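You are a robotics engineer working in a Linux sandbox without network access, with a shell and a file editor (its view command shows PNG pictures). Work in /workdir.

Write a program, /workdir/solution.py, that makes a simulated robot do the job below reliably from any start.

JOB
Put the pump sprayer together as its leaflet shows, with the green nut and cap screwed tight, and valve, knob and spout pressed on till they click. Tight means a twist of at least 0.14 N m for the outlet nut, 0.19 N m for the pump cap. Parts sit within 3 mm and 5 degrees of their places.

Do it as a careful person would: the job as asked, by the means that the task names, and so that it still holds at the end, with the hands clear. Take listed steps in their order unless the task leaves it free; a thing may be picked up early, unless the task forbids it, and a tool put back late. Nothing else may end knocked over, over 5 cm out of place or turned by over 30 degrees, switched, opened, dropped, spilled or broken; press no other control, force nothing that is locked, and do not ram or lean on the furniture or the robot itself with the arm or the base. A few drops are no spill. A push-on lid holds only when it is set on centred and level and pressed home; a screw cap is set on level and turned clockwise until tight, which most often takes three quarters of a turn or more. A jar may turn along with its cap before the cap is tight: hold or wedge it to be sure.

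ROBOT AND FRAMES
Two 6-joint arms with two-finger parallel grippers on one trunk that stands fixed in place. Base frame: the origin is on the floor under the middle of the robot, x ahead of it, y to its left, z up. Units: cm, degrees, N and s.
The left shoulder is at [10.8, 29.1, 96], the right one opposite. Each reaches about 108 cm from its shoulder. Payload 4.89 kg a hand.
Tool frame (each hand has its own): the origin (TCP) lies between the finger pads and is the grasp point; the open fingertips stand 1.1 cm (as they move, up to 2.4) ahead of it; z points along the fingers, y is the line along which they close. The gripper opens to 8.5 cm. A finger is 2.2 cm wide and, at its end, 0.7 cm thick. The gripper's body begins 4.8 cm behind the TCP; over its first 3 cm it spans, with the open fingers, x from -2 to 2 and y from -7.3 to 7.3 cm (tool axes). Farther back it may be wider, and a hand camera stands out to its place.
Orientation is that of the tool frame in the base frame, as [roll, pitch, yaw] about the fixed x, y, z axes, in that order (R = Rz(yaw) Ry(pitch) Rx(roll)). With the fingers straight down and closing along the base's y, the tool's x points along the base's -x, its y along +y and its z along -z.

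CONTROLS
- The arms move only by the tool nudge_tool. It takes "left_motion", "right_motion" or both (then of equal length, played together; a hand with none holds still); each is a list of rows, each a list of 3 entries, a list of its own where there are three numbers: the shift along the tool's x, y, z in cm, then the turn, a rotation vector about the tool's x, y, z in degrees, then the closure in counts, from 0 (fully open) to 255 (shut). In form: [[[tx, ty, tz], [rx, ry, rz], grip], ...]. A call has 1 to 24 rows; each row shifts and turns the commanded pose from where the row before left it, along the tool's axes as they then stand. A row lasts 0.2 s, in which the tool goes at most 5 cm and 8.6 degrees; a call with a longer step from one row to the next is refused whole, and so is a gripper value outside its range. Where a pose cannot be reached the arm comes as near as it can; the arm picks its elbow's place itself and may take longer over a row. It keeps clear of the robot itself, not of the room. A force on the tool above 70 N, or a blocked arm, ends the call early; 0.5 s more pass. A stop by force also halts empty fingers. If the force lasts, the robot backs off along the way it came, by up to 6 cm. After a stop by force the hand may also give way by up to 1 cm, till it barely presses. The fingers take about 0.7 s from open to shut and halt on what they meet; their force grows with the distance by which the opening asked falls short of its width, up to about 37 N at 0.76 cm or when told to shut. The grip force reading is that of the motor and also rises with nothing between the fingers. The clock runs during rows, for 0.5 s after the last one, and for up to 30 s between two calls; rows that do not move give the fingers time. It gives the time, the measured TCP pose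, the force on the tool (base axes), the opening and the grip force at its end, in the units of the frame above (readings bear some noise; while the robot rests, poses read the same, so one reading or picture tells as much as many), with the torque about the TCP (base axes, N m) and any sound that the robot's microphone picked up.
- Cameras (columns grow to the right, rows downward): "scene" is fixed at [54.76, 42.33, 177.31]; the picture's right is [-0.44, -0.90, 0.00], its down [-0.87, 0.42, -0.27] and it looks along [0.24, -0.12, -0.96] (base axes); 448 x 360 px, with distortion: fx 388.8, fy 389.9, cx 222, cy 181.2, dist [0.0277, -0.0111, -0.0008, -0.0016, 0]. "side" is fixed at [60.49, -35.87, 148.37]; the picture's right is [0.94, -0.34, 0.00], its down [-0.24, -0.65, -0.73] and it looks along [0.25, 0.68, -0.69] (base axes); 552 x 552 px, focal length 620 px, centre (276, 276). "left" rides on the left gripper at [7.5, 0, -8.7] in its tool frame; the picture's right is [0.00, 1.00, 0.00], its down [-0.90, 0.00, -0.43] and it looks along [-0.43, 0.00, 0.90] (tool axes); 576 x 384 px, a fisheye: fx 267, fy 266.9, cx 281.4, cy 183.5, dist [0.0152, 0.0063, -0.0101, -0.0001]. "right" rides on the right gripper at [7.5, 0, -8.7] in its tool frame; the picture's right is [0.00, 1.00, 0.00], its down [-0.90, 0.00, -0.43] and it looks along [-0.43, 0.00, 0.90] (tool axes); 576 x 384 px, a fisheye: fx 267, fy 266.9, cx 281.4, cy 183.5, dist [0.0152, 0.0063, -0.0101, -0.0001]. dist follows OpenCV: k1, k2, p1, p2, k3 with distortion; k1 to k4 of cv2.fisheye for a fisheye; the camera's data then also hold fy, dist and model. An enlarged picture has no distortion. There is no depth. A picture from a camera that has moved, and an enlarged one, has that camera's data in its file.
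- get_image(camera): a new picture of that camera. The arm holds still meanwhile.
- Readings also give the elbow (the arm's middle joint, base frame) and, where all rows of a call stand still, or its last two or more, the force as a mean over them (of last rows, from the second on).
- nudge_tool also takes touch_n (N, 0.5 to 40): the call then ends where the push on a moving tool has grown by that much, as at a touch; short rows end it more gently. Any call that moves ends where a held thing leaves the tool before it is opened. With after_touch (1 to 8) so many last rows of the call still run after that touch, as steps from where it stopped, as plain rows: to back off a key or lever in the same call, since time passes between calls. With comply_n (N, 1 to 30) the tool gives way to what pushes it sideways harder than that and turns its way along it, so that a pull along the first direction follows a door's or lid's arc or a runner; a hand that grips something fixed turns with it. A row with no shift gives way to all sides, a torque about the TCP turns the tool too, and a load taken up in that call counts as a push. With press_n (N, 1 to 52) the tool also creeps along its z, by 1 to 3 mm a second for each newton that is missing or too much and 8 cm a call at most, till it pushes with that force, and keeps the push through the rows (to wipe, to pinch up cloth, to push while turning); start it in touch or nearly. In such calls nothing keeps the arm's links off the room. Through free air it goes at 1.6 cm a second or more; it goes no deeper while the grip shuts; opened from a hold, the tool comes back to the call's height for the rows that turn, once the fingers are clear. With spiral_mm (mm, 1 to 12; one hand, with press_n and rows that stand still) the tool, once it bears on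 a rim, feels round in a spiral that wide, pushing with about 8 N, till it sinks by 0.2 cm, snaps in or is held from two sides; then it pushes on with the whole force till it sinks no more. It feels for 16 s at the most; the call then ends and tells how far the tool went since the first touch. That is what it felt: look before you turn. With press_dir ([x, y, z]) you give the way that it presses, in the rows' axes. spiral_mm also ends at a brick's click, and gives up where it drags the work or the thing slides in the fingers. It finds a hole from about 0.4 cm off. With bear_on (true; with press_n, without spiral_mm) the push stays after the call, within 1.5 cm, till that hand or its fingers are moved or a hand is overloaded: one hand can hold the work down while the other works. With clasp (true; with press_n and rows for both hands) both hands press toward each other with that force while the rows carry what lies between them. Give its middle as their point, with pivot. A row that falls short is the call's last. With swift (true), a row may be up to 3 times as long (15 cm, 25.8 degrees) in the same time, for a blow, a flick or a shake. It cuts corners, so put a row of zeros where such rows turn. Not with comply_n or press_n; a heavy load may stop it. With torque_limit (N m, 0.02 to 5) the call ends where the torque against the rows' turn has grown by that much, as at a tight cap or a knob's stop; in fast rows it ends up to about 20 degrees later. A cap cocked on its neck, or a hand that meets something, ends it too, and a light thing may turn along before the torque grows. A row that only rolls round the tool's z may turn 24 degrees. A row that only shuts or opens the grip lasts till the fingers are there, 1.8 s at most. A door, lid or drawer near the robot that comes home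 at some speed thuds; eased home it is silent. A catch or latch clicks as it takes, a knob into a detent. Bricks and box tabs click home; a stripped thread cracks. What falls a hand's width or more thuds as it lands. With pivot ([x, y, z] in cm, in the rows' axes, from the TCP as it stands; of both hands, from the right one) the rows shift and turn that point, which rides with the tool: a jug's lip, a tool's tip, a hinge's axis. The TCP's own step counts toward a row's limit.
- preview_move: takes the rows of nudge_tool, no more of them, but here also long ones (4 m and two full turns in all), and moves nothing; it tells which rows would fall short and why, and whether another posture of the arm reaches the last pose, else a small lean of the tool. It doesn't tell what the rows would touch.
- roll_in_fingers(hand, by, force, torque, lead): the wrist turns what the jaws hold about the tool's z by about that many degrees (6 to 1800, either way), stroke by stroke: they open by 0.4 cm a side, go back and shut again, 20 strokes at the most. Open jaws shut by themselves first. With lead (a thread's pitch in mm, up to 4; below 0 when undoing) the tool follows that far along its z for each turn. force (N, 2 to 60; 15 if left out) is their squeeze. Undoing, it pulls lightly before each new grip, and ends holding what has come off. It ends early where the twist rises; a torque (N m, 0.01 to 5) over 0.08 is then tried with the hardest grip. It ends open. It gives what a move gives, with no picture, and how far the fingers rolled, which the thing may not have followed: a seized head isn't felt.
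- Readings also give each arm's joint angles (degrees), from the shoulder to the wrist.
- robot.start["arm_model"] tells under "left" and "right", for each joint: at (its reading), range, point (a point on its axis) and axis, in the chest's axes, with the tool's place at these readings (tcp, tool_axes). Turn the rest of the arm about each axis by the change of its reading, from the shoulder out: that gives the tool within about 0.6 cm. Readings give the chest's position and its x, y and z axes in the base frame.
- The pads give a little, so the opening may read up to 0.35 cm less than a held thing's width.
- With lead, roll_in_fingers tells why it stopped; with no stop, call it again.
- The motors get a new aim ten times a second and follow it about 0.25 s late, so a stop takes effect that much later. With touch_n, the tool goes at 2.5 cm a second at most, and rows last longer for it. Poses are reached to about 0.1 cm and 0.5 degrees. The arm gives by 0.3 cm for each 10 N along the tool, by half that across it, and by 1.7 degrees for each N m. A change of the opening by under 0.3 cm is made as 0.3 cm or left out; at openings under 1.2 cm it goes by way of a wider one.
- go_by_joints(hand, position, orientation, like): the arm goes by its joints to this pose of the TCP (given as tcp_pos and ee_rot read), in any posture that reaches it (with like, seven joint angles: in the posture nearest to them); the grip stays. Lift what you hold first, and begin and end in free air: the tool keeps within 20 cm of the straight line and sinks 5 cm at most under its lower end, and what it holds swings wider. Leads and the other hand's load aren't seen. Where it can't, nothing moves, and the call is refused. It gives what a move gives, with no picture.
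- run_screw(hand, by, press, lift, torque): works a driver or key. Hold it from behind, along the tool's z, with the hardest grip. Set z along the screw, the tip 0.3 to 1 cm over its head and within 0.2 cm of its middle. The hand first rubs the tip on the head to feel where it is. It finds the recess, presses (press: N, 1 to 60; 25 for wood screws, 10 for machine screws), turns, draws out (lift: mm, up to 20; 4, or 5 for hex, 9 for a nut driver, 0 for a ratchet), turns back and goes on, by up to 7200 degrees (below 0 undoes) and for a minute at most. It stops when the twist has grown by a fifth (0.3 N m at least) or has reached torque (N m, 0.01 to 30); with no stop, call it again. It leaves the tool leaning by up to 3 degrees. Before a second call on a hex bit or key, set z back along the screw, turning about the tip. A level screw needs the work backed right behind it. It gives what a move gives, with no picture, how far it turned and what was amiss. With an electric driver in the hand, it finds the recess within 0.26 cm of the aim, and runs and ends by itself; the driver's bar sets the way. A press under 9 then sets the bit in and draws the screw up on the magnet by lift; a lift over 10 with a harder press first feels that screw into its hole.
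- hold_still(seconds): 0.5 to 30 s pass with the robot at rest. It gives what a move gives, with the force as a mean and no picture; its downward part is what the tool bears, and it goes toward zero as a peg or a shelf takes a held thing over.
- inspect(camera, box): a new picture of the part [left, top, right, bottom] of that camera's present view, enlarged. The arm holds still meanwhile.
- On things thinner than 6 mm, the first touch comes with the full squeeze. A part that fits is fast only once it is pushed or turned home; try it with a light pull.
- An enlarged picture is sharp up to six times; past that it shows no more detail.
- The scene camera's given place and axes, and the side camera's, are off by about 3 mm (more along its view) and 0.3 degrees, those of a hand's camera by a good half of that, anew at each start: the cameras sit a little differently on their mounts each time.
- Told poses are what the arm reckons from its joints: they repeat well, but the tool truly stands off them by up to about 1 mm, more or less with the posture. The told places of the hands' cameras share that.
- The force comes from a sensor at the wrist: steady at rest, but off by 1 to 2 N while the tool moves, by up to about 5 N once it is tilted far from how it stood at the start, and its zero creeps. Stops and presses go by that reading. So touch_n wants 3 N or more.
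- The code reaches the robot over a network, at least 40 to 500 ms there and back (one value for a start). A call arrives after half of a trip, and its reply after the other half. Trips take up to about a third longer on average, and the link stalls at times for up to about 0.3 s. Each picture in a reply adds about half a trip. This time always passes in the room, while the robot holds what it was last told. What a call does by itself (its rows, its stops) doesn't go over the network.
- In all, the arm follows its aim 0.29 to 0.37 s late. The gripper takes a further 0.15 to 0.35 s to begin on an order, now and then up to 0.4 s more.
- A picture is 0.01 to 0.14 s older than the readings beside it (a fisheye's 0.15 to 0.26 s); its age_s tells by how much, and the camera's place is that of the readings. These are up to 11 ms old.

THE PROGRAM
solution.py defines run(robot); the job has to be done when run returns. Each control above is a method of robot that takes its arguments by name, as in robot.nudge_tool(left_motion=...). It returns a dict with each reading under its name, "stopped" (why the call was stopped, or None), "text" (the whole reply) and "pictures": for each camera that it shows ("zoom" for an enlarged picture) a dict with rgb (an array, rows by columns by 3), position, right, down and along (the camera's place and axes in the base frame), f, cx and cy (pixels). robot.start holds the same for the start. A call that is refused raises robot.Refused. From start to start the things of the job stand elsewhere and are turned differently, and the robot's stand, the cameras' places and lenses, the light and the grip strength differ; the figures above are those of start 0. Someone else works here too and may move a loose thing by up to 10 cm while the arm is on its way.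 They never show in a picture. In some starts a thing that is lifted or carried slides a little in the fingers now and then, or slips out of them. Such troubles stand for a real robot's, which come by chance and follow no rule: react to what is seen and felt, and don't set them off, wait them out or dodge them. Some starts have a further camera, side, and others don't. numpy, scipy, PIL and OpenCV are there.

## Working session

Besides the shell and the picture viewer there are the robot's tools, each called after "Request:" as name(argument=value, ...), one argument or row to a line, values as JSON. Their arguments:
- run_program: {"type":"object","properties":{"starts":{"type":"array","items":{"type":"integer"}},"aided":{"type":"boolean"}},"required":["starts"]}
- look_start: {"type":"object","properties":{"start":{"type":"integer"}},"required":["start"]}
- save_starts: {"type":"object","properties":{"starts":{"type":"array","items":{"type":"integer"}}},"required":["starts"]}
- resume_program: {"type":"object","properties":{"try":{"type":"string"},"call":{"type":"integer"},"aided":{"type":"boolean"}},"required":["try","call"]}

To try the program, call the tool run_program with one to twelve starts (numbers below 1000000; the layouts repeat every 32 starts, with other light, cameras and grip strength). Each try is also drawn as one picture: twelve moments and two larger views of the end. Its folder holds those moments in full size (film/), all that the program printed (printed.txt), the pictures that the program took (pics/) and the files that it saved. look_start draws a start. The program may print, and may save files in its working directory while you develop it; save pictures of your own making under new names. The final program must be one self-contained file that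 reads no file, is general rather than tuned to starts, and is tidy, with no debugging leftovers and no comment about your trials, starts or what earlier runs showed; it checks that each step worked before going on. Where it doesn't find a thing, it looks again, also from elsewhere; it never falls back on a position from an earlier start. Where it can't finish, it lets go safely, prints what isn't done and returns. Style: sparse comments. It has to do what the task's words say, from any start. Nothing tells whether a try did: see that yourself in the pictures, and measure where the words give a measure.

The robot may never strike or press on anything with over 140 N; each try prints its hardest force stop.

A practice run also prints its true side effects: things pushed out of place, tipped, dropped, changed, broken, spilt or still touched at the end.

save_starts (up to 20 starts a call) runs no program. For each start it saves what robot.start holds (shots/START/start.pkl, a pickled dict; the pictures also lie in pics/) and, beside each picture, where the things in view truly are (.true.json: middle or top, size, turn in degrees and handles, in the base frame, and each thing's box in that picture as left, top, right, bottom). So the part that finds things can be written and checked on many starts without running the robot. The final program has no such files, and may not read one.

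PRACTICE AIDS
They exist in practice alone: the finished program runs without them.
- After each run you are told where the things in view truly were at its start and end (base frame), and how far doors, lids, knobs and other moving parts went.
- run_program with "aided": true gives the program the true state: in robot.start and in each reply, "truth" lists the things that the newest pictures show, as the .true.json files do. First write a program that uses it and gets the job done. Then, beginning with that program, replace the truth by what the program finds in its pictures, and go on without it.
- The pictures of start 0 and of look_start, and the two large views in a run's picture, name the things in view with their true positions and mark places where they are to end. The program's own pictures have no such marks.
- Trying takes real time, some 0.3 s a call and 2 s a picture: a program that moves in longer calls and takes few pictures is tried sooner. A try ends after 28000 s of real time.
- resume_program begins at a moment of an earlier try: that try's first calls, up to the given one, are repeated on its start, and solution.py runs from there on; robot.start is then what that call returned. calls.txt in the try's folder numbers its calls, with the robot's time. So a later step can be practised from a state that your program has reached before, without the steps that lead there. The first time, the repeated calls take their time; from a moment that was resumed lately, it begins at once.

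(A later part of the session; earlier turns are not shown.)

```bash
cd /workdir && cat src/01_base.py src/02_shapes.py src/03_vision.py
```

```text
"""Puts the pump sprayer together in the order of its leaflet.

Things are found by fitting their known shapes to pictures: roughly from the scene
camera, finely from the working hand's camera, which is first calibrated on the tank.
Lengths are in cm, angles in degrees, and poses are 4 x 4 matrices in the base frame.
"""
import functools
import itertools
import time
from collections import namedtuple

import cv2
import numpy as np
from scipy.ndimage import gaussian_filter1d
from scipy.optimize import least_squares
from scipy.spatial.transform import Rotation

TABLE_Z = 72.0
X, Y, Z = np.eye(3)
HOME = np.eye(4)
inv = np.linalg.inv
norm = np.linalg.norm


class Trouble(Exception):
    """A step went wrong, and may be tried again."""


class Crowded(Trouble):
    """There is no room for the fingers at a part."""


class Lost(Exception):
    """A thing is nowhere to be seen."""


# ---------------------------------------------------------------- geometry

def unit(v):
    v = np.asarray(v, float)
    return v / np.maximum(norm(v, axis=-1, keepdims=True), 1e-12)


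def pose_of(position, rotation=np.eye(3)):
    pose = np.eye(4)
    pose[:3, :3], pose[:3, 3] = rotation, position
    return pose


def shift(x, y=None, z=None):
    return pose_of(x if y is None else (x, y, z))


def turn(axis, degrees, about=(0, 0, 0)):
    rotation = cv2.Rodrigues(unit(axis) * np.radians(degrees))[0]
    return pose_of(about - rotation @ np.asarray(about, float), rotation)


def twist(move):
    """The pose for a shift and a rotation vector in degrees."""
    return pose_of(move[:3], cv2.Rodrigues(np.radians(move[3:]))[0])


def frame(position, z, x):
    z = unit(z)
    x = unit(x - z * np.dot(x, z))
    return pose_of(position, np.column_stack([x, np.cross(z, x), z]))


def standing(x, y, yaw=0.0, z=TABLE_Z):
    return shift(x, y, z) @ turn(Z, yaw)


def apply(pose, points):
    return np.asarray(points, float) @ pose[:3, :3].T + pose[:3, 3]


def apply_each(poses, points):
    return points @ poses[:, :3, :3].transpose(0, 2, 1) + poses[:, None, :3, 3]


def angle(u, v):
    return np.degrees(np.arccos(np.clip(np.sum(unit(u) * unit(v), axis=-1), -1, 1)))


def wrap(degrees):
    return (degrees + 180) % 360 - 180


def heading(v):
    return np.degrees(np.arctan2(v[1], v[0]))


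def level(degrees):
    return np.array([np.cos(np.radians(degrees)), np.sin(np.radians(degrees)), 0.0])


def rotation_between(a, b):
    """The rotation vector from pose a to pose b, in a's axes."""
    return Rotation.from_matrix(a[:3, :3].T @ b[:3, :3]).as_rotvec(degrees=True)


def distance(a, b):
    return norm(a[:3, 3] - b[:3, 3])


def near(a, b, length, degrees):
    return distance(a, b) < length and norm(rotation_between(a, b)) < degrees


def upright(pose):
    """The pose with its z axis turned up by the shortest way."""
    axis = np.cross(pose[:3, 2], Z)
    return turn(axis if norm(axis) > 1e-9 else X, angle(pose[:3, 2], Z), pose[:3, 3]) @ pose


def straight(a, b, step=4.5):
    """Evenly spaced poses on the straight way from a to b, without a itself."""
    way, spin = b[:3, 3] - a[:3, 3], rotation_between(a, b)
    count = int(max(norm(way) / step, norm(spin) / 8.3)) + 1
    return [shift(way * s) @ a @ twist(np.r_[0, 0, 0, spin * s])
            for s in np.arange(1, count + 1) / count]


def ramp(value, low, high):
    return np.clip((value - low) / (high - low), 0, 1)


# ---------------------------------------------------------------- shapes

def circle(radius, z, count=48):
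    a = np.arange(count) * 2 * np.pi / count
    return np.stack([radius * np.cos(a), radius * np.sin(a), np.full(count, z)], 1)


class Shape:
    """Convex hulls and rims that show in pictures; boxes and rods that are in the way.

    Each hull and rim has a cue: a colour, 'dark' or 'light' against its
    surroundings, or 'edge' for any contrast.
    """

    def __init__(self):
        self.hulls, self.rims, self.solids, self.members = [], [], [], []

    def lathe(self, cue, *profile, at=HOME):
        for (r0, z0), (r1, z1) in zip(profile, profile[1:]):
            if z1 > z0:
                self.hulls.append((cue, apply(at, np.vstack([circle(r0, z0), circle(r1, z1)]))))
                self.rod(max(r0, r1), z0, z1, at)
        return self

    def rod(self, radius, z0, z1, at=HOME):
        half = np.array([radius, radius, (z1 - z0) / 2])
        self.solids.append((True, at @ shift(0, 0, (z0 + z1) / 2), half))
        return self

    def box(self, cue, xs, ys, zs, at=HOME):
        corners = np.array(list(itertools.product(xs, ys, zs)), float)
        if cue:
            self.hulls.append((cue, apply(at, corners)))
        self.solids.append((False, at @ shift(corners.mean(0)), np.ptp(corners, axis=0) / 2))
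        return self

    def rim(self, cue, radius, z, at=HOME):
        self.rims.append((cue, apply(at, circle(radius, z)), at[:3, 2]))
        return self

    def add(self, other, at=HOME):
        self.members.append((other, at))
        self.hulls += [(cue, apply(at, points)) for cue, points in other.hulls]
        self.rims += [(cue, apply(at, points), at[:3, :3] @ up) for cue, points, up in other.rims]
        self.solids += [(is_rod, at @ pose, half) for is_rod, pose, half in other.solids]
        return self

    @property
    def corners(self):
        return np.vstack([points for _, points in self.hulls])

    @property
    def middle(self):
        corners = self.corners
        return (corners.min(0) + corners.max(0)) / 2

    @property
    def extent(self):
        return norm(self.corners - self.middle, axis=1).max()

    def skin(self, spacing):
        """Points all over the solids."""
        points = []
        for is_rod, pose, half in self.solids:
            lines = [np.linspace(-h, h, int(np.ceil(2 * h / spacing)) + 1) for h in half]
            grid = np.array(list(itertools.product(*lines)))
            grid = grid[(np.abs(grid) > half - 1e-6).any(1)]
            if is_rod:
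                grid[:, :2] = unit(grid[:, :2]) * np.abs(grid[:, :2]).max(1, keepdims=True)
            points.append(apply(pose, grid))
        return np.vstack(points)

    def gap(self, points):
        """The signed distance from each point to the nearest solid."""
        flat = np.reshape(points, (-1, 3))
        best = np.full(len(flat), 99.0)
        for is_rod, pose, half in self.solids:
            x, y, z = np.abs(pose[:3, :3].T @ (flat - pose[:3, 3]).T)
            if is_rod:
                out = np.array([np.sqrt(x * x + y * y) - half[0], z - half[2]])
            else:
                out = np.array([x, y, z]) - half[:, None]
            outside = np.sqrt((np.maximum(out, 0) ** 2).sum(0))
            best = np.minimum(best, outside + np.minimum(out.max(0), 0))
        return best.reshape(np.shape(points)[:-1])

    def crossed(self, eye, points, grow=0.0, until=1.0):
        """Whether the sight line to each point meets a solid before that share of its length."""
        hit = np.zeros(len(points), bool)
        for is_rod, pose, half in self.solids:
            start = (eye - pose[:3, 3]) @ pose[:3, :3]
            way = (points - eye) @ pose[:3, :3] + 1e-9
            size = half + grow
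            ends = np.sort([(-size - start) / way, (size - start) / way], axis=0)
            first, last = ends[0].max(1), ends[1].min(1)
            if is_rod:
                a, b = (way[:, :2] ** 2).sum(1), way[:, :2] @ start[:2]
                root = b * b - a * (start[:2] @ start[:2] - size[0] ** 2)
                spread = np.sqrt(np.maximum(root, 0))
                first = np.maximum(first, (-b - spread) / a)
                last = np.minimum(last, (-b + spread) / a)
            hit |= (first < last) & (first < until) & (last > 0)
        return hit


def ring_shape():
    shape = Shape()
    loops = [circle(r, z, 24) for r in (2.16, 2.81) for z in (0, 0.75)]
    for i in range(24):
        shape.hulls.append(('orange', np.vstack([loop[[i - 1, i]] for loop in loops])))
    for i in range(12):
        shape.box(None, (2.15, 2.8), (-0.66, 0.66), (0, 0.75), turn(Z, 30 * i))
    return shape


def tank_shape():
    shape = Shape().lathe('light', (5.9, 0), (6.2, 0.3), (6.2, 9.3), (5.6, 10.4))
    shape.rim('edge', 5.6, 10.4)
    shape.lathe('light', (2.05, 10.4), (2.05, 13.0)).rim('light', 2.05, 13.0)
    shape.rim('dark', 1.6, 12.9)
    for boss in (OUTLET, VALVE_BOSS):
        shape.lathe('light', (0.9, 10.4), (0.9, 12.0), at=boss).rim('light', 0.9, 12.0, boss)
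        shape.rim('dark', 0.5, 11.9, boss)
    bends = np.array([(5.5, 0, 8.1), (9.4, 0, 8.1), (11.0, 0, 6.6), (11.0, 0, 3.7), (9.4, 0, 2.2),
                      (5.5, 0, 2.2)])
    for a, b in zip(bends, bends[1:]):
        shape.lathe('light', (1.15, -0.4), (1.15, norm(b - a) + 0.4), at=frame(a, b - a, Y))
    return shape


def block_shape():
    shape = Shape().box('wood', (-3.2, 3.2), (-9.75, 9.75), (0, 7.5))
    for hole, radius in ((TUBE_HOLE, 0.55), (PLUNGER_HOLE, 1.27), (BARREL_HOLE, 1.65)):
        shape.rim('dark', radius, 7.5, hole)
    return shape


def leaflet_shape():
    lean = turn(Y, 27.5)
    shape = Shape().box('light', (0, 0.2), (-21, 21), (0, 29.6), lean)
    return shape.box(None, (0, 5), (-21, 21), (3, 28), lean).box(None, (0, 19), (-21, 21), (0, 1))


def table_shape():
    """The wall stands along the table's left edge, and a cluttered bench on its right."""
    shape = Shape().box(None, (-33.5, 33.5), (-34, 34), (-4, 0))
    shape.hulls.append(('edge', np.array([[x, y, 0.0] for x in (-33.5, 33.5) for y in (-34, 34)])))
    shape.box(None, (-200, 200), (34.6, 60), (-72, 200))
    shape.box(None, (-25, 60), (-130, -35), (-72, 1)).box(None, (0, 60), (-130, -40), (0, 12))
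    return shape.box(None, (-27, 60), (-130, -48), (0, 28))


TABLE_HALF = (33.5, 34.0)
OUTLET, VALVE_BOSS = shift(-4.6, 0, 0), shift(0, -4.6, 0)
TUBE_HOLE, PLUNGER_HOLE, BARREL_HOLE = shift(0, -6.25, 0), shift(0, 0.2, 0), shift(0, 6.9, 0)
NOZZLE = shift(0, 0, 2.73) @ turn(Y, 76)

SHAPES = {
    'table': table_shape(),
    'leaflet': leaflet_shape(),
    'block': block_shape(),
    'tank': tank_shape(),
    'rest': Shape().lathe('wood', (2.79, 0), (2.79, 0.57), (1.2, 0.57), (1.2, 2.4))
                   .rim('edge', 1.2, 2.4).rim('dark', 0.51, 2.3),
    'tube': Shape().lathe('blue', (0.2, 0), (0.3, 0.2), (0.3, 10.0), (0.43, 10.3), (0.43, 10.8),
                          (0.85, 10.8), (0.85, 11.7), (0.75, 11.8)),
    'nut': Shape().lathe('green', (1.45, 0), (1.45, 2.35), (1.23, 2.35), (1.23, 3.96))
                  .rim('edge', 0.55, 3.96),
    'valve': Shape().lathe('red', (1.25, 0), (1.25, 1.8), (0.6, 1.8), (0.6, 2.57), (0.95, 2.57),
                           (0.95, 3.05), (0.81, 3.2)),
    'ring': ring_shape(),
    'barrel': Shape().lathe('edge', (1.52, 0), (1.52, 9.0), (2.04, 9.0), (2.04, 9.9))
                     .rim('edge', 2.04, 9.9).rim('dark', 1.2, 9.8),
    'plunger': Shape().lathe('dark', (1.15, 0), (1.15, 1.0))
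                      .lathe('edge', (0.6, 1.0), (0.6, 13.4), (0.44, 13.7)).rim('edge', 0.44, 13.7),
    'cap': Shape().lathe('green', (2.59, 0), (2.59, 3.1)).rim('edge', 2.59, 3.1)
                  .rim('edge', 0.65, 3.05),
    'knob': Shape().lathe('yellow', (1.38, 0), (1.38, 1.76), (2.09, 1.76), (2.09, 2.57), (1.4, 3.0)),
    'spout': Shape().lathe('dark', (0.26, 0), (0.45, 0.36), (0.45, 1.4), (1.04, 1.4), (1.04, 3.56),
                           (0.93, 3.73))
                    .lathe('green', (0.58, 3.73), (0.58, 4.0))
                    .lathe('dark', (0.44, 0.6), (0.44, 2.4), at=NOZZLE)
                    .lathe('brass', (0.6, 2.4), (0.6, 3.27), (0.29, 3.77), at=NOZZLE),
}


# ---------------------------------------------------------------- vision

# hue, its tolerance, and the saturation from which a colour counts
COLOURS = {'green': (121, 28, 0.16), 'yellow': (53, 9, 0.35), 'orange': (21, 9, 0.3),
           'red': (2, 10, 0.25), 'blue': (214, 25, 0.2), 'wood': (36, 10, 0.25),
           'brass': (42, 14, 0.35)}

Outline = namedtuple('Outline', 'points pixels normals cues share')
Fit = namedtuple('Fit', 'pose score')
NO_FIT = Fit(None, 0.0)


def cue_map(cue, rgb):
    """An image that is higher inside what has this cue than around it."""
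    if cue in COLOURS:
        hue, tolerance, least = COLOURS[cue]
        hues, saturation, value = cv2.split(cv2.cvtColor(np.maximum(rgb, 0), cv2.COLOR_RGB2HSV))
        saturation = saturation * value / (value + 8)
        return (ramp(np.abs(wrap(hues - hue)), 1.3 * tolerance, 0.7 * tolerance)
                * ramp(saturation, 0.6 * least, least + 0.25))[..., None]
    if cue == 'edge':
        return np.log(np.maximum(rgb, 0) + 6) * 1.5
    light = np.log(np.maximum(rgb.mean(-1, keepdims=True), 0) + 6)
    return light * 2 if cue == 'light' else -light


def stitch(tiles):
    """One picture of enlarged ones that overlap, with their exposures evened out."""
    focal = tiles[0]['f']
    warps = [np.array([[1, 0, -t['cx']], [0, 1, -t['cy']]]) * focal / t['f'] for t in tiles]
    low = np.min([warp[:, 2] for warp in warps], 0)
    high = np.max([warp @ [*t['rgb'].shape[1::-1], 1] for warp, t in zip(warps, tiles)], 0)
    width, height = (high - low).astype(int)
    whole, filled = np.zeros((height, width, 3), np.float32), np.zeros((height, width), bool)
    for warp, tile in zip(warps, tiles):
        warp[:, 2] -= low
        padded = np.dstack([tile['rgb'], np.ones(tile['rgb'].shape[:2])]).astype(np.float32)
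        placed = cv2.warpAffine(padded, warp, (width, height))
        rgb, covered = placed[..., :3], placed[..., 3] > 0.99
        shared = covered & filled
        if shared.any():
            rgb = rgb * whole[shared].mean() / rgb[shared].mean()
        whole[covered & ~filled] = rgb[covered & ~filled]
        filled |= covered
    return dict(tiles[0], rgb=whole, cx=-low[0], cy=-low[1])


class View:
    """A picture without distortion, with what hides things in it."""

    def __init__(self, picture, white=1.0, mount=np.zeros(6)):
        self.rgb = (picture['rgb'] / white).astype(np.float32)
        self.focal, self.centre = picture['f'], np.array([picture['cx'], picture['cy']])
        self.size = np.array(self.rgb.shape[1::-1])
        self.told = frame(picture['position'], picture['along'], np.array(picture['right']))
        self.pose = self.told @ twist(mount)
        self.robot, self.things = Shape(), Shape()
        self.cache = {}

    @property
    def eye(self):
        return self.pose[:3, 3]

    def project(self, points):
        local = (points - self.eye) @ self.pose[:3, :3]
        return local[..., :2] / np.maximum(local[..., 2:], 0.5) * self.focal + self.centre

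    def ray(self, pixels):
        flat = (np.asarray(pixels) - self.centre) / self.focal
        return np.concatenate([flat, np.ones_like(flat[..., :1])], -1) @ self.pose[:3, :3].T

    def on_plane(self, pixels, z):
        ray = self.ray(pixels)
        return self.eye + ray * (z - self.eye[2]) / np.minimum(ray[..., 2:], -0.02)

    def scale(self, point):
        """Pixels for each cm at that point."""
        return self.focal / max((point - self.eye) @ self.pose[:3, 2], 0.5)

    def sample(self, pixels):
        return cv2.remap(self.rgb, pixels.astype(np.float32), None, cv2.INTER_LINEAR,
                         borderMode=cv2.BORDER_REPLICATE)

    def shows(self, points):
        pixels = self.project(points)
        inside = ((pixels > 4) & (pixels < self.size - 5)).all(1)
        margin = 0.2 + 0.006 * norm(points.mean(0) - self.eye)
        behind = 1 + 4 / norm(points - self.eye, axis=1)
        return (inside & ~self.robot.crossed(self.eye, points, margin, behind)
                & ~self.things.crossed(self.eye, points, -0.03, 1 - (behind - 1) / 30))

    def slopes(self, cue, step):
        """Gradients of a cue at a coarser resolution, with their strength levelled off."""
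        if (cue, step) not in self.cache:
            small = cv2.GaussianBlur(self.rgb, (0, 0), 0.4 * step)[::step, ::step]
            image = cue_map(cue, np.ascontiguousarray(small))
            slope = np.stack([np.gradient(image, axis=1), np.gradient(image, axis=0)], -1)
            strength = norm(slope, axis=-1)
            slope = np.take_along_axis(slope, strength.argmax(-1)[..., None, None], 2)[:, :, 0]
            self.cache[cue, step] = -slope / (strength.max(-1, keepdims=True) + 0.07)
        return self.cache[cue, step]


def outline(view, shape, pose, count=200):
    """Visible points on a shape's outline and rims, with their outward normals in the picture."""
    if shape.members:
        return joint_outline(view, shape.members, pose, count)
    loops = []
    for cue, points, *up in shape.hulls + shape.rims:
        if up and angle(pose[:3, :3] @ up[0], view.eye - apply(pose, points[0])) > 80:
            continue
        pixels = view.project(apply(pose, points)).astype(np.float32)
        order = cv2.convexHull(pixels, returnPoints=False)[:, 0]
        loops.append((cue, points[order], pixels[order]))
    starts, ends = (np.vstack([np.roll(loop[1], k, 0) for loop in loops]) for k in (0, -1))
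    tails, heads = (np.vstack([np.roll(loop[2], k, 0) for loop in loops]) for k in (0, -1))
    owner = np.concatenate([np.full(len(loop[1]), i) for i, loop in enumerate(loops)])
    is_hole = np.array([False] * len(shape.hulls)
                       + [cue == 'dark' or np.ptp(rim[:, 0]) < 1.4 for cue, rim, _ in shape.rims])
    lengths = norm(heads - tails, axis=1) * np.where(is_hole[owner], 3, 1) + 1e-9
    passed = np.cumsum(lengths)
    marks = np.arange(0.1, passed[-1], max(passed[-1] / (4 * count), 1.0))
    edge = np.searchsorted(passed, marks)
    part = 1 - (passed[edge] - marks) / lengths[edge]
    points = starts[edge] + part[:, None] * (ends - starts)[edge]
    normals = unit((heads - tails)[edge][:, ::-1] * [1, -1])
    placed = apply(pose, points)
    pixels = view.project(placed)

    keep = np.ones(len(points), bool)
    is_rim = owner[edge] >= len(shape.hulls)
    probes = pixels + 0.6 * normals
    for _, _, loop in loops[:len(shape.hulls)]:
        within = np.flatnonzero(keep & ~is_rim & ((probes > loop.min(0)) & (probes < loop.max(0))).all(1))
        sides = (np.roll(loop, -1, 0) - loop)[:, ::-1] * [1, -1]
        keep[within] = (probes[within] @ sides.T - (loop * sides).sum(1)).max(1) > 0
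    if is_rim.any():
        keep[is_rim] = ~shape.crossed(apply(inv(pose), view.eye), points[is_rim], -0.13)
    chosen = np.flatnonzero(keep)
    chosen = chosen[np.linspace(0, len(chosen) - 1, min(count, len(chosen))).astype(int)]
    seen = view.shows(placed[chosen])
    chosen = chosen[seen]
    cues = np.array([loop[0] for loop in loops])[owner[edge[chosen]]]
    return Outline(points[chosen], pixels[chosen], normals[chosen], cues, seen.mean())


def joint_outline(view, members, pose, count):
    """The outlines of a thing and of the parts on it, less what they hide of one another."""
    eye, lines = apply(inv(pose), view.eye), []
    for i, (shape, at) in enumerate(members):
        line = outline(view, shape, pose @ at, count // 3 if i else count)
        points, keep = apply(at, line.points), np.ones(len(line.points), bool)
        for other, place in members[:i] + members[i + 1:]:
            keep &= ~other.crossed(apply(inv(place), eye), apply(inv(place), points), -0.03, 0.995)
        lines.append(Outline(points[keep], line.pixels[keep], line.normals[keep], line.cues[keep],
                             line.share))
    return Outline(*map(np.concatenate, list(zip(*lines))[:4]), lines[0].share)


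def find_edges(view, line, reach):
    """For each outline point, how far out along its normal the edge lies, and how clear it is."""
    pitch = max(0.5, reach / 12)
    steps = np.arange(-1 - round(reach / pitch) - 5, round(reach / pitch) + 7) * pitch
    along = line.normals[:, ::-1] * [1, -1]
    strips = line.pixels[:, None] + steps[:, None] * line.normals[:, None]
    profile = sum(view.sample(strips + k * along[:, None]) for k in (-1.2, 0, 1.2)) / 3
    score = np.zeros(profile.shape[:2])
    for cue in set(line.cues):
        rows = line.cues == cue
        slope = -gaussian_filter1d(cue_map(cue, profile[rows]), 1.5, axis=1, order=1)
        score[rows] = np.abs(slope).max(-1) if cue == 'edge' else np.maximum(slope[..., 0], 0)
    score /= score + 0.04
    peak = (score >= np.roll(score, 1, 1)) & (score >= np.roll(score, -1, 1))
    rank = score * peak * np.exp(-0.35 * (steps / reach) ** 2) * (np.abs(steps) <= reach + pitch)
    rows, best = np.arange(len(score)), rank.argmax(1)
    clarity = score[rows, best] * (rank[rows, best] > 0)

    contrast = norm(gaussian_filter1d(profile, 1.5, axis=1, order=1), axis=-1)
    around = np.clip(best[:, None] + np.arange(-3, 4), 1, len(steps) - 2)
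    best = around[rows, contrast[rows[:, None], around].argmax(1)]
    a, b, c = (contrast[rows, best + k] for k in (-1, 0, 1))
    fraction = np.clip(0.5 * (a - c) / np.minimum(a - 2 * b + c, -1e-6), -0.5, 0.5)
    return steps[best] + pitch * fraction, clarity


def refine(views, shape, guess, slack, axes=np.eye(3), reach=0.25):
    """Moves a pose onto the edges. Slack is how far it may be off along and about the axes."""
    pivot = pose_of(apply(guess, shape.middle), axes)
    move, pose = np.zeros(6), guess
    prior = np.diag(1 / np.square(np.asarray(slack, float)))
    for narrowing in (1, 0.7, 0.45, 0.3, 0.15, 0.1, 0.1):
        slopes, offsets, weights, widths, shares = [], [], [], [], []
        for view in views:
            line = outline(view, shape, pose)
            shares.append(line.share)
            if len(line.points) < 8:
                continue
            width = max(1.5, reach * narrowing * view.scale(pivot[:3, 3]))
            offset, clarity = find_edges(view, line, width)
            placed = apply(pose, line.points)
            depth = (placed - view.eye) @ view.pose[:3, 2]
            inward = -((line.pixels - view.centre) * line.normals).sum(1)
            push = np.c_[line.normals * view.focal, inward] / depth[:, None] @ view.pose[:3, :3].T
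            swing = np.radians(np.cross(placed - pivot[:3, 3], push))
            slopes.append(np.c_[push @ axes, swing @ axes])
            offsets.append(offset)
            weights.append(clarity)
            widths.append(np.full(len(offset), width))
        if not slopes:
            return NO_FIT
        slopes = np.vstack(slopes)
        offsets, weights, widths = map(np.concatenate, (offsets, weights, widths))
        step = np.zeros(6)
        for _ in range(4):
            miss = offsets - slopes @ step
            weight = 0.3 * (weights / (1 + (3 * miss / widths) ** 2)) ** 2
            step = np.linalg.solve(slopes.T * weight @ slopes + prior,
                                   slopes.T @ (weight * offsets) - prior @ move)
        move = move + step
        pose = pivot @ twist(move) @ inv(pivot) @ guess
    found = np.abs(offsets - slopes @ step) < 1.2
    return Fit(pose, np.mean(found * ramp(weights, 0.1, 0.4)) * min(1, 0.5 + max(shares)))


def match(view, shape, guess, spread, keep_height=True, detail=30):
    """Slides a pose's outline over the picture; gives the best score and the pose moved there."""
    middle = apply(guess, shape.middle)
    scale = view.scale(middle)
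    step = max(1, round(scale / np.clip(detail / shape.extent, detail / 20, detail / 2.7)))
    line = outline(view, shape, guess, 110)
    if line.share < 0.2:
        return 0.0, guess
    span = int(min(spread * scale / step, 150)) + 1
    score = np.zeros((2 * span + 1, 2 * span + 1), np.float32)
    for cue in set(line.cues):
        padded = np.pad(view.slopes(cue, step), ((span, span + 1), (span, span + 1), (0, 0)))
        rows = line.cues == cue
        for (u, v), (a, b) in zip(np.round(line.pixels[rows] / step).astype(int), line.normals[rows]):
            window = padded[v:v + len(score), u:u + len(score)]
            agreement = window[..., 0] * a + window[..., 1] * b
            score += np.abs(agreement) if cue == 'edge' else np.maximum(agreement, -0.3)
    row, column = np.unravel_index(score.argmax(), score.shape)
    pixel = view.project(middle) + (np.array([column, row]) - span) * step
    if keep_height:
        moved = view.on_plane(pixel, middle[2])
    else:
        moved = view.eye + view.ray(pixel) * view.focal / scale
    return score.max() / len(line.points) * min(1, 0.5 + line.share), shift(moved - middle) @ guess


def locate(view, shape, guesses, spread, slack, axes=np.eye(3), keep_height=True):
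    """The best fit of a shape within that spread of any of the guesses."""
    for detail, kept in ((30, 8), (75, 3)):
        ranked = sorted((match(view, shape, guess, spread, keep_height, detail) for guess in guesses),
                        key=lambda item: -item[0])
        guesses = [pose for score, pose in ranked[:kept] if score > 0.7 * ranked[0][0]]
        spread = min(spread, 0.12 * shape.extent)
        if not guesses:
            return NO_FIT
    best = NO_FIT
    for guess in guesses:
        pose, support = refine([view], shape, guess, slack, axes, max(0.25, 0.03 * shape.extent))
        if support:
            score = (support + match(view, shape, pose, 0, keep_height, 75)[0]) / 2
            best = max(best, Fit(pose, score), key=lambda fit: fit.score)
    return best
```

```bash
cd /workdir && cat src/04_arm.py src/05_scene.py src/06_eyes.py
```

```text
# ---------------------------------------------------------------- the arm

UPPER_ARM, FOREARM, WRIST_SIDE, WRIST_OUT, HAND_LENGTH = 42.5, 39.2, 13.4, 10.0, 24.2
FULL_GAP, GIVE = 8.5, 0.048
CAMERA = frame((7.5, 0, -8.7), (-0.43, 0, 0.903), Y)

Posture = namedtuple('Posture', 'elbow wrist centre out across bend roll')


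def fingertip(gap):
    """How far the fingertips stand ahead of the TCP at that opening."""
    return np.sqrt(32.66 - (gap / 2 - 0.58) ** 2) - 3.33


def finger_shape(gap):
    shape, inner, tip = Shape(), gap / 2, fingertip(gap)
    for side in (HOME, turn(Z, 180)):
        shape.box(None, (-1.1, 1.1), (inner, inner + 0.7), (tip - 3.8, tip), side)
        shape.box(None, (-0.8, 0.8), (inner + 0.7, inner + 1.4), (tip - 4.2, tip - 0.6), side)
    return shape


def palm_shape(gap):
    shape, inner, tip = Shape(), gap / 2, fingertip(gap)
    for side in (HOME, turn(Z, 180)):
        shape.box(None, (-1.5, 1.5), (inner, inner + 3.2), (tip - 5.7, tip - 4.0), side)
        shape.box(None, (-2, 2), (inner, 6.1 + 0.15 * gap), (-9.5, tip - 5.7), side)
    shape.box(None, (-2, 2), (-4.2, 4.2), (-10.5, -4.8)).rod(3.8, -14, -8.4)
    return shape.box(None, (-5.4, -2.9), (-1.8, 1.8), (-12.2, -8.4))


@functools.lru_cache(None)
def hand_points(gap):
    """Points on the fingers, and on the rest of the hand with its camera."""
    camera = Shape().box(None, (6.4, 10), (-2.2, 2.2), (-11.7, -8.4))
    return finger_shape(gap).skin(0.75), palm_shape(gap).add(camera).skin(2.0)


class Arm:
    """One arm: where its links lie for a pose of the tool, and its moves."""

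    def __init__(self, robot, side):
        self.robot, self.side = robot, side
        self.reading, self.clicked = robot.start, False
        self.base = np.add(robot.start['arm_model'][side]['point'][0], robot.start['chest position'])
        self.offset = -WRIST_SIDE if side == 'left' else WRIST_SIDE
        self.aim = self.pose
        self.first_heading = heading(self.aim[:3, 3] - self.base)
        self.closure = round(255 * max(0, 1 - self.gap / FULL_GAP))

    def note(self, reading):
        self.reading = reading
        self.clicked |= 'snap' in str(reading.get('heard'))

    def read(self, name):
        return np.array(self.reading[f'{self.side}_{name}'], float)

    @property
    def pose(self):
        rotation = Rotation.from_euler('xyz', self.read('ee_rot'), degrees=True)
        return pose_of(self.read('tcp_pos'), rotation.as_matrix())

    @property
    def gap(self):
        return float(self.read('finger_gap'))

    def posture(self, poses):
        poses = np.reshape(poses, (-1, 4, 4))
        x, y, z, position = poses[:, :3].transpose(2, 0, 1)
        centre = position - HAND_LENGTH * z
        away = centre - self.base
        pan = np.arctan2(away[:, 1], away[:, 0])
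        pan -= np.arcsin(np.clip(self.offset / norm(away[:, :2], axis=1), -1, 1))
        ahead = np.stack([np.cos(pan), np.sin(pan), 0 * pan], 1)
        across = np.cross(Z, ahead)
        out = unit(np.cross(z, across))
        wrist = centre - WRIST_OUT * out - self.offset * across
        far, high = ((wrist - self.base) * ahead).sum(1), wrist[:, 2] - self.base[2]
        cosine = (far ** 2 + high ** 2 - UPPER_ARM ** 2 - FOREARM ** 2) / (2 * UPPER_ARM * FOREARM)
        bend = np.arccos(np.clip(cosine, -1, 1))
        lift = np.arctan2(far, high) - np.arctan2(FOREARM * np.sin(bend),
                                                  UPPER_ARM + FOREARM * np.cos(bend))
        elbow = self.base + UPPER_ARM * (np.sin(lift)[:, None] * ahead + np.cos(lift)[:, None] * Z)
        roll = np.arctan2((y * out).sum(1), -(x * out).sum(1))
        return Posture(elbow, wrist, centre, out, across, np.degrees(bend), np.degrees(roll))

    def strain(self, poses):
        """A cost for each pose that grows toward the joints' limits, and is infinite past them."""
        poses = np.reshape(poses, (-1, 4, 4))
        posture = self.posture(poses)
        sideways = np.abs(angle(poses[:, :3, 2], posture.across) - 90)
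        cost = (2 * ramp(posture.bend, 40, 10) ** 2 + ramp(posture.bend, 125, 150)
                + ramp(np.abs(posture.roll), 60, 165) ** 2 + ramp(sideways, 45, 65))
        within = ((posture.bend > 10) & (posture.bend < 150) & (np.abs(posture.roll) < 166)
                  & (sideways < 65))
        return np.where(within, cost, np.inf)

    def balls(self, poses):
        """Centres and radii of balls that hold the links, for each pose."""
        poses = np.reshape(poses, (-1, 4, 4))
        posture = self.posture(poses)
        beside = self.offset * posture.across
        chains = ((poses[:, :3, 3] - 16 * poses[:, :3, 2], posture.centre, 3, 5.0),
                  (posture.centre, posture.wrist + beside, 3, 6.0),
                  (posture.wrist + beside, posture.wrist, 3, 6.8),
                  (posture.wrist, posture.elbow, 8, 5.5),
                  (posture.elbow, posture.elbow + beside, 3, 8.0))
        centres = [np.linspace(a, b, count, axis=1) for a, b, count, _ in chains]
        return np.hstack(centres), np.concatenate([[r] * count for *_, count, r in chains])

    def hand_shape(self):
        return Shape().add(finger_shape(self.gap), self.pose).add(palm_shape(self.gap), self.pose)

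    def shape(self):
        shape = self.hand_shape()
        centres, radii = self.balls(self.pose)
        for centre, radius in zip(centres[0], 0.75 * radii):
            shape.rod(radius, -radius, radius, shift(centre))
        return shape

    def rolled(self, pose, roll):
        """The pose turned about the tool's z till the last joint stands at that angle."""
        return pose @ turn(Z, roll - self.posture(pose).roll[0])

    def glide(self, a, b):
        """Poses from a to b on a straight way that keeps the last joint within its range."""
        first, last = self.posture([a, b]).roll
        axis, lean = np.cross(a[:3, 2], b[:3, 2]) + 1e-9, angle(a[:3, 2], b[:3, 2])
        count = int(max(distance(a, b) / 4.5, abs(last - first) / 8, lean / 8)) + 1
        while True:
            poses = [self.rolled(shift((b - a)[:3, 3] * s) @ turn(axis, lean * s, a[:3, 3]) @ a,
                                 first + (last - first) * s) for s in np.arange(count + 1) / count]
            if max(norm(rotation_between(*pair)) for pair in zip(poses, poses[1:])) < 8.3:
                return poses[1:]
            count += 1

    def follow(self, poses, **options):
        """Moves through the poses, a row for each; tells why it stopped early, if it did."""
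        for first in range(0, len(poses), 24):
            rows = []
            for pose in poses[first:first + 24]:
                rows.append([apply(inv(self.aim), pose[:3, 3]).tolist(),
                             rotation_between(self.aim, pose).tolist(), self.closure])
                self.aim = pose
            self.note(self.robot.nudge_tool(**{f'{self.side}_motion': rows}, **options))
            if self.reading['stopped']:
                self.aim = self.pose
                return self.reading['stopped']
            if 'press_n' in options:
                self.aim = self.pose @ shift(0, 0, GIVE * abs(self.read('force')[2]))
                return None
        self.track()
        return None

    def track(self):
        """Corrects the reckoned aim by what the motors' rounding doesn't explain."""
        pose = self.pose
        error = np.r_[(pose - self.aim)[:3, 3], self.aim[:3, :3] @ rotation_between(self.aim, pose)]
        rounding = np.repeat([0.06, 0.35], 3)
        excess = twist(error - np.clip(error, -rounding, rounding))
        self.aim = pose_of(self.aim[:3, 3] + excess[:3, 3], excess[:3, :3] @ self.aim[:3, :3])

    def slide(self, goal, step=4.5, **options):
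        return self.follow(straight(self.aim, goal, step), **options)

    def lift(self, height, step=1.5, **options):
        return self.slide(shift(0, 0, height) @ self.aim, step, **options)

    def press(self, force):
        self.follow([self.aim] * 6, press_n=force)

    def ease(self):
        self.slide(self.pose)

    def wind(self, degrees, force, **options):
        """Turns the tool clockwise under a push; gives how far it went and why it stopped."""
        roll = self.posture(self.pose).roll[0]
        stopped = self.slide(self.aim @ turn(Z, degrees), press_n=force, **options)
        return self.posture(self.pose).roll[0] - roll, stopped

    def set_gap(self, gap):
        closure = int(np.clip(round(255 * (1 - gap / FULL_GAP)), 0, 255))
        if closure != self.closure:
            self.closure = closure
            self.follow([self.aim])

    def settle(self):
        self.note(self.robot.hold_still(seconds=0.5))

    def tuck(self, swing=0):
        """A pose up near the shoulder, out of the scene camera's way."""
        spot = self.base + 29 * level(self.first_heading + np.sign(self.offset) * swing) + 16 * Z
        return self.rolled(frame(spot, -Z, X), 0)


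# ---------------------------------------------------------------- where things are

PARTS = ('tube', 'nut', 'valve', 'ring', 'barrel', 'plunger', 'cap', 'knob', 'spout')
# how a part comes to rest on its side: the slant of its axis, and its turns about that axis
LYING = {'tube': (87, [0]), 'nut': (90, [0]), 'valve': (90, [0]), 'barrel': (86.7, [0]),
         'plunger': (92.5, [0]), 'cap': (90, [0]), 'knob': (68, [0]), 'spout': (90, [82, -82])}
UPSIDE_DOWN = ('nut', 'valve', 'barrel', 'cap', 'knob')
HOLES = {'tube': TUBE_HOLE @ shift(0, 0, 1.2), 'plunger': PLUNGER_HOLE @ shift(0, 0, 1.2)}
BLOB_CUES = {'tube': 'blue', 'nut': 'green', 'valve': 'red', 'ring': 'orange', 'cap': 'green',
             'knob': 'yellow', 'spout': 'dark', 'block': 'wood', 'rest': 'wood'}
FLAT = (2, 2, 0.01, 0.01, 0.01, 10)


def resting(name, pose):
    """The pose shifted so that the part rests on the table with its middle over the origin."""
    middle = apply(pose, SHAPES[name].middle)
    return shift(-middle[0], -middle[1], TABLE_Z - apply(pose, SHAPES[name].corners)[:, 2].min()) @ pose


def stances(name, step=15, any_way=True):
    """The ways in which a thing is laid out on the table, or else may have fallen there."""
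    turns = [turn(Z, yaw) for yaw in range(0, 360, step)]
    poses = turns if name in ('tank', 'block') else [] if name in ('tube', 'spout') else [HOME]
    if any_way and name in UPSIDE_DOWN:
        poses.append(turn(X, 180))
    if name in LYING and (any_way or name in ('nut', 'valve', 'spout')):
        slant, rolls = LYING[name]
        poses += [pose @ turn(Y, slant) @ turn(Z, roll) for pose in turns for roll in rolls]
    return [resting(name, pose) for pose in poses]


class Scene:
    """The last known pose of each thing. A part that has a seat on a thing goes with it."""

    def __init__(self):
        self.poses, self.seats, self.last_seen = {}, {}, {}

    def put(self, name, pose):
        self.poses[name] = pose
        self.poses.update({part: pose @ self.seats[part][1] for part in self.riders(name)})

    def correct(self, name, pose):
        """Takes a finer pose of a thing; a small error in it is one that all things share."""
        error = pose[:3, 3] - self.poses[name][:3, 3]
        if norm(error) < 1.3:
            self.poses = {thing: shift(error) @ old for thing, old in self.poses.items()}
        self.put(name, pose)

    def seat(self, name, base, seat):
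        self.seats[name] = base, seat
        self.poses[name] = self.poses[base] @ seat

    def lose(self, name, last_seen):
        self.last_seen[name] = last_seen * [1, 1, 0] + TABLE_Z * Z
        self.poses.pop(name, None)
        self.seats.pop(name, None)

    def discover(self, name, pose):
        """Takes note of a thing on the table; the block comes with the parts that stand in it."""
        is_new = name not in self.poses
        self.seats.pop(name, None)
        self.put(name, pose)
        for part in HOLES if is_new and name == 'block' else ():
            self.seat(part, name, HOLES[part])

    def riders(self, name):
        return [part for part, (base, _) in self.seats.items() if base == name]

    def whole(self, name):
        """The shape of a thing with the parts on it."""
        shape = Shape().add(SHAPES[name])
        for part in self.riders(name):
            shape.add(SHAPES[part], self.seats[part][1])
        return shape

    def around(self, name):
        """The shape of all that may hide a thing."""
        return self.shape(skip=('table', name, *self.riders(name)))

    def highest(self, names=None, skip=()):
        names = names or set(self.poses) - {'table', 'leaflet', *skip}
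        return max(apply(self.poses[name], SHAPES[name].corners)[:, 2].max() for name in names)

    def middle(self, name):
        return apply(self.poses[name], SHAPES[name].middle)

    def shape(self, skip=()):
        shape = Shape()
        for name, pose in self.poses.items():
            if name not in skip:
                shape.add(SHAPES[name], pose)
        return shape

    def clearance(self, points, radii=0.0, skip=()):
        """The distance from each ball to the nearest thing, up to 4 cm."""
        flat = points.reshape(-1, 3)
        radii = np.broadcast_to(radii, points.shape[:-1]).ravel()
        best = np.full(len(flat), 4.0)
        for name, pose in self.poses.items():
            if name not in skip:
                offset = flat - self.middle(name)
                reach = 999 if name == 'table' else 1.3 * SHAPES[name].extent + 4 + radii
                close = np.flatnonzero(np.einsum('ij,ij->i', offset, offset) < reach ** 2)
                gaps = SHAPES[name].gap(apply(inv(pose), flat[close])) - radii[close]
                best[close] = np.minimum(best[close], gaps)
        return best.reshape(points.shape[:-1])

    def table_points(self, step, border=0.0):
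        xs, ys = (np.linspace(border - h, h - border, round(2 * (h - border) / step) + 1)
                  for h in TABLE_HALF)
        return apply(self.poses['table'], [(x, y, 0) for x in xs for y in ys])

    def over_table(self, points, border=0.0):
        local = apply(inv(self.poses['table']), points)
        return (np.abs(local[..., :2]) < np.subtract(TABLE_HALF, border)).all(-1)

    def white(self, view):
        """The colour cast of a camera, from the well-lit part of the grey table."""
        points = self.table_points(1.5, 2)
        colours = view.sample(view.project(points[view.shows(points)])[None])[0]
        colours = colours[colours.mean(1) > np.percentile(colours.mean(1), 40)]
        colour = np.median(colours, 0)
        return colour / colour.mean()

    def find_table(self, view):
        """Finds the table and the leaflet, which stands at its back."""
        ahead = view.on_plane(view.size / 2, TABLE_Z)
        guesses = [standing(*ahead[:2], yaw) for yaw in range(0, 180, 3)]
        table = locate(view, SHAPES['table'], guesses, 45, FLAT).pose
        if table is None:
            return False
        options = []
        for quarter in range(4):
            pose = table @ turn(Z, 90 * quarter)
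            if angle(pose[:3, 0], pose[:3, 3] * [1, 1, 0]) < 75:
                guesses = [pose @ standing(8, y, yaw, 0) for y in (-10, 10) for yaw in range(-16, 17, 4)]
                options.append((locate(view, SHAPES['leaflet'], guesses, 14, FLAT), pose))
        leaflet, table = max(options, key=lambda option: option[0].score)
        table = locate(view, SHAPES['table'], [table @ turn(Z, yaw) for yaw in (-2, 0, 2)], 3, FLAT)
        if min(table.score, leaflet.score) < 0.25:
            return False
        self.poses.update(table=table.pose, leaflet=leaflet.pose)
        return True

    def blobs(self, view, name):
        """Places on the table that have the colour of a thing."""
        smooth = cv2.GaussianBlur(view.rgb, (0, 0), 1.2)
        if BLOB_CUES[name] == 'dark':
            grey = np.clip(smooth.mean(-1), 0, 255).astype(np.uint8)
            mask = grey < 0.5 * cv2.medianBlur(grey, 2 * round(view.focal / 40) + 1)
        else:
            mask = cue_map(BLOB_CUES[name], smooth)[..., 0] > 0.4
        mask = cv2.morphologyEx(mask.astype(np.uint8), cv2.MORPH_OPEN, np.ones((3, 3)))
        _, _, stats, centres = cv2.connectedComponentsWithStats(mask)
        spots = view.on_plane(centres[1:], TABLE_Z + (5 if name == 'block' else 1.3))
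        areas = stats[1:, cv2.CC_STAT_AREA] / np.array([view.scale(spot) for spot in spots]) ** 2
        likely = self.over_table(spots, -2) & (areas > 0.7)
        if likely.any():
            likely &= ~view.things.crossed(view.eye, spots) & ~view.robot.crossed(view.eye, spots)
        return [spots[i] for i in np.argsort(-areas) if likely[i]][:12]

    def best_at(self, view, name, spots, spread, any_way):
        """The best fit of a thing that rests on the table near any of these spots."""
        shape = self.whole(name)
        for step in (15, 5):
            best, poses = NO_FIT, stances(name, step, any_way)
            for spot in spots if poses else []:
                fit = locate(view, shape, [shift(*spot[:2], 0) @ pose for pose in poses], spread, FLAT)
                if fit.score > best.score and self.has_room(name, fit.pose):
                    best = fit
            if not best.score:
                break
            spots, spread = [apply(best.pose, SHAPES[name].middle)], 0.6 * shape.extent
        return best

    def has_room(self, name, pose):
        corners = apply(pose, SHAPES[name].corners)
        return (self.over_table(corners.mean(0))
                and self.clearance(corners, skip=('table', name, *self.riders(name))).min() > -0.9)

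    def search(self, view, name, any_way=False):
        """The best fit of a thing anywhere on the table."""
        view.things = self.around(name)
        extent = SHAPES[name].extent
        if name in BLOB_CUES:
            spread = 1.5 + (1.2 if name == 'tube' else 0.4) * extent
            return self.best_at(view, name, self.blobs(view, name), spread, any_way)
        return self.best_at(view, name, self.table_points(2 * extent, extent), 1.25 * extent, any_way)


# ---------------------------------------------------------------- cameras

class Overhead:
    """The scene camera, enlarged tile by tile."""

    def __init__(self, robot, arms):
        self.robot, self.arms, self.white = robot, arms, 1.0
        self.size = np.array(robot.start['pictures']['scene']['rgb'].shape[1::-1])

    def picture(self):
        tile, tiles = np.round(self.size / 2.8), []
        for cell in sorted(itertools.product((0, 0.5, 1), repeat=2), key=lambda c: -c.count(0.5)):
            corner = np.round((self.size - tile) * cell)
            box = np.r_[corner, corner + tile].astype(int).tolist()
            tiles.append(self.robot.inspect(camera='scene', box=box)['pictures']['zoom'])
        return stitch(tiles)

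    def view(self, picture=None):
        view = View(picture or self.picture(), self.white)
        for arm in self.arms:
            view.robot.add(arm.shape())
        return view


class HandCamera:
    def __init__(self, robot, arm):
        self.robot, self.arm = robot, arm
        self.white, self.mount = 1.0, np.zeros(6)
        lens = robot.start['pictures'][arm.side]
        self.focal, self.centre = lens['f'], np.array([lens['cx'], lens['cy']])
        self.size = np.array(lens['rgb'].shape[1::-1])

    def view(self, points, border=12):
        """A view of these points, as large as it can be."""
        self.arm.settle()
        local = apply(inv(self.arm.pose @ CAMERA), points)
        off_axis = np.radians(angle(local, Z))[:, None]
        pixels = np.clip(self.centre + self.focal * off_axis * unit(local[:, :2]), 0, self.size)
        half = np.clip(np.ptp(pixels, axis=0).max() / 2 + border, 50, self.size[1] / 2)
        middle = np.clip((pixels.min(0) + pixels.max(0)) / 2, half, self.size - half)
        box = np.r_[middle - half, middle + half].astype(int).tolist()
        picture = self.robot.inspect(camera=self.arm.side, box=box)['pictures']['zoom']
        view = View(picture, self.white, self.mount)
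        view.robot = self.arm.hand_shape()
        return view

    def calibrate(self, sightings, tank):
        """Solves for the camera's mount and the tank's pose from fits in several views."""
        marks = np.vstack([circle(5.6, 10.4, 6), circle(1.6, 13, 4), circle(6.2, 5, 3),
                           apply(OUTLET, circle(0.5, 12, 3)), apply(VALVE_BOSS, circle(0.5, 12, 3))])
        seen = [view.project(apply(pose, marks)) for view, pose in sightings]
        spread = np.r_[[0.3] * 3, [0.3] * 3, 9, 9, 90, [0.03] * 3 * len(sightings)]

        def placed(unknown):
            return shift(*unknown[6:8], 0) @ tank @ turn(Z, unknown[8])

        def misses(unknown):
            parts = [unknown / spread]
            for (view, _), pixels, slip in zip(sightings, seen, unknown[9:].reshape(-1, 3)):
                view.pose = shift(slip) @ view.told @ twist(unknown[:6])
                parts.append((view.project(apply(placed(unknown), marks)) - pixels).ravel())
            return np.concatenate(parts)

        unknown = least_squares(misses, np.zeros(len(spread)), x_scale=spread, loss='soft_l1').x
        self.mount = unknown[:6]
        return placed(unknown), np.sqrt(np.mean(misses(unknown)[len(spread):] ** 2))
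```

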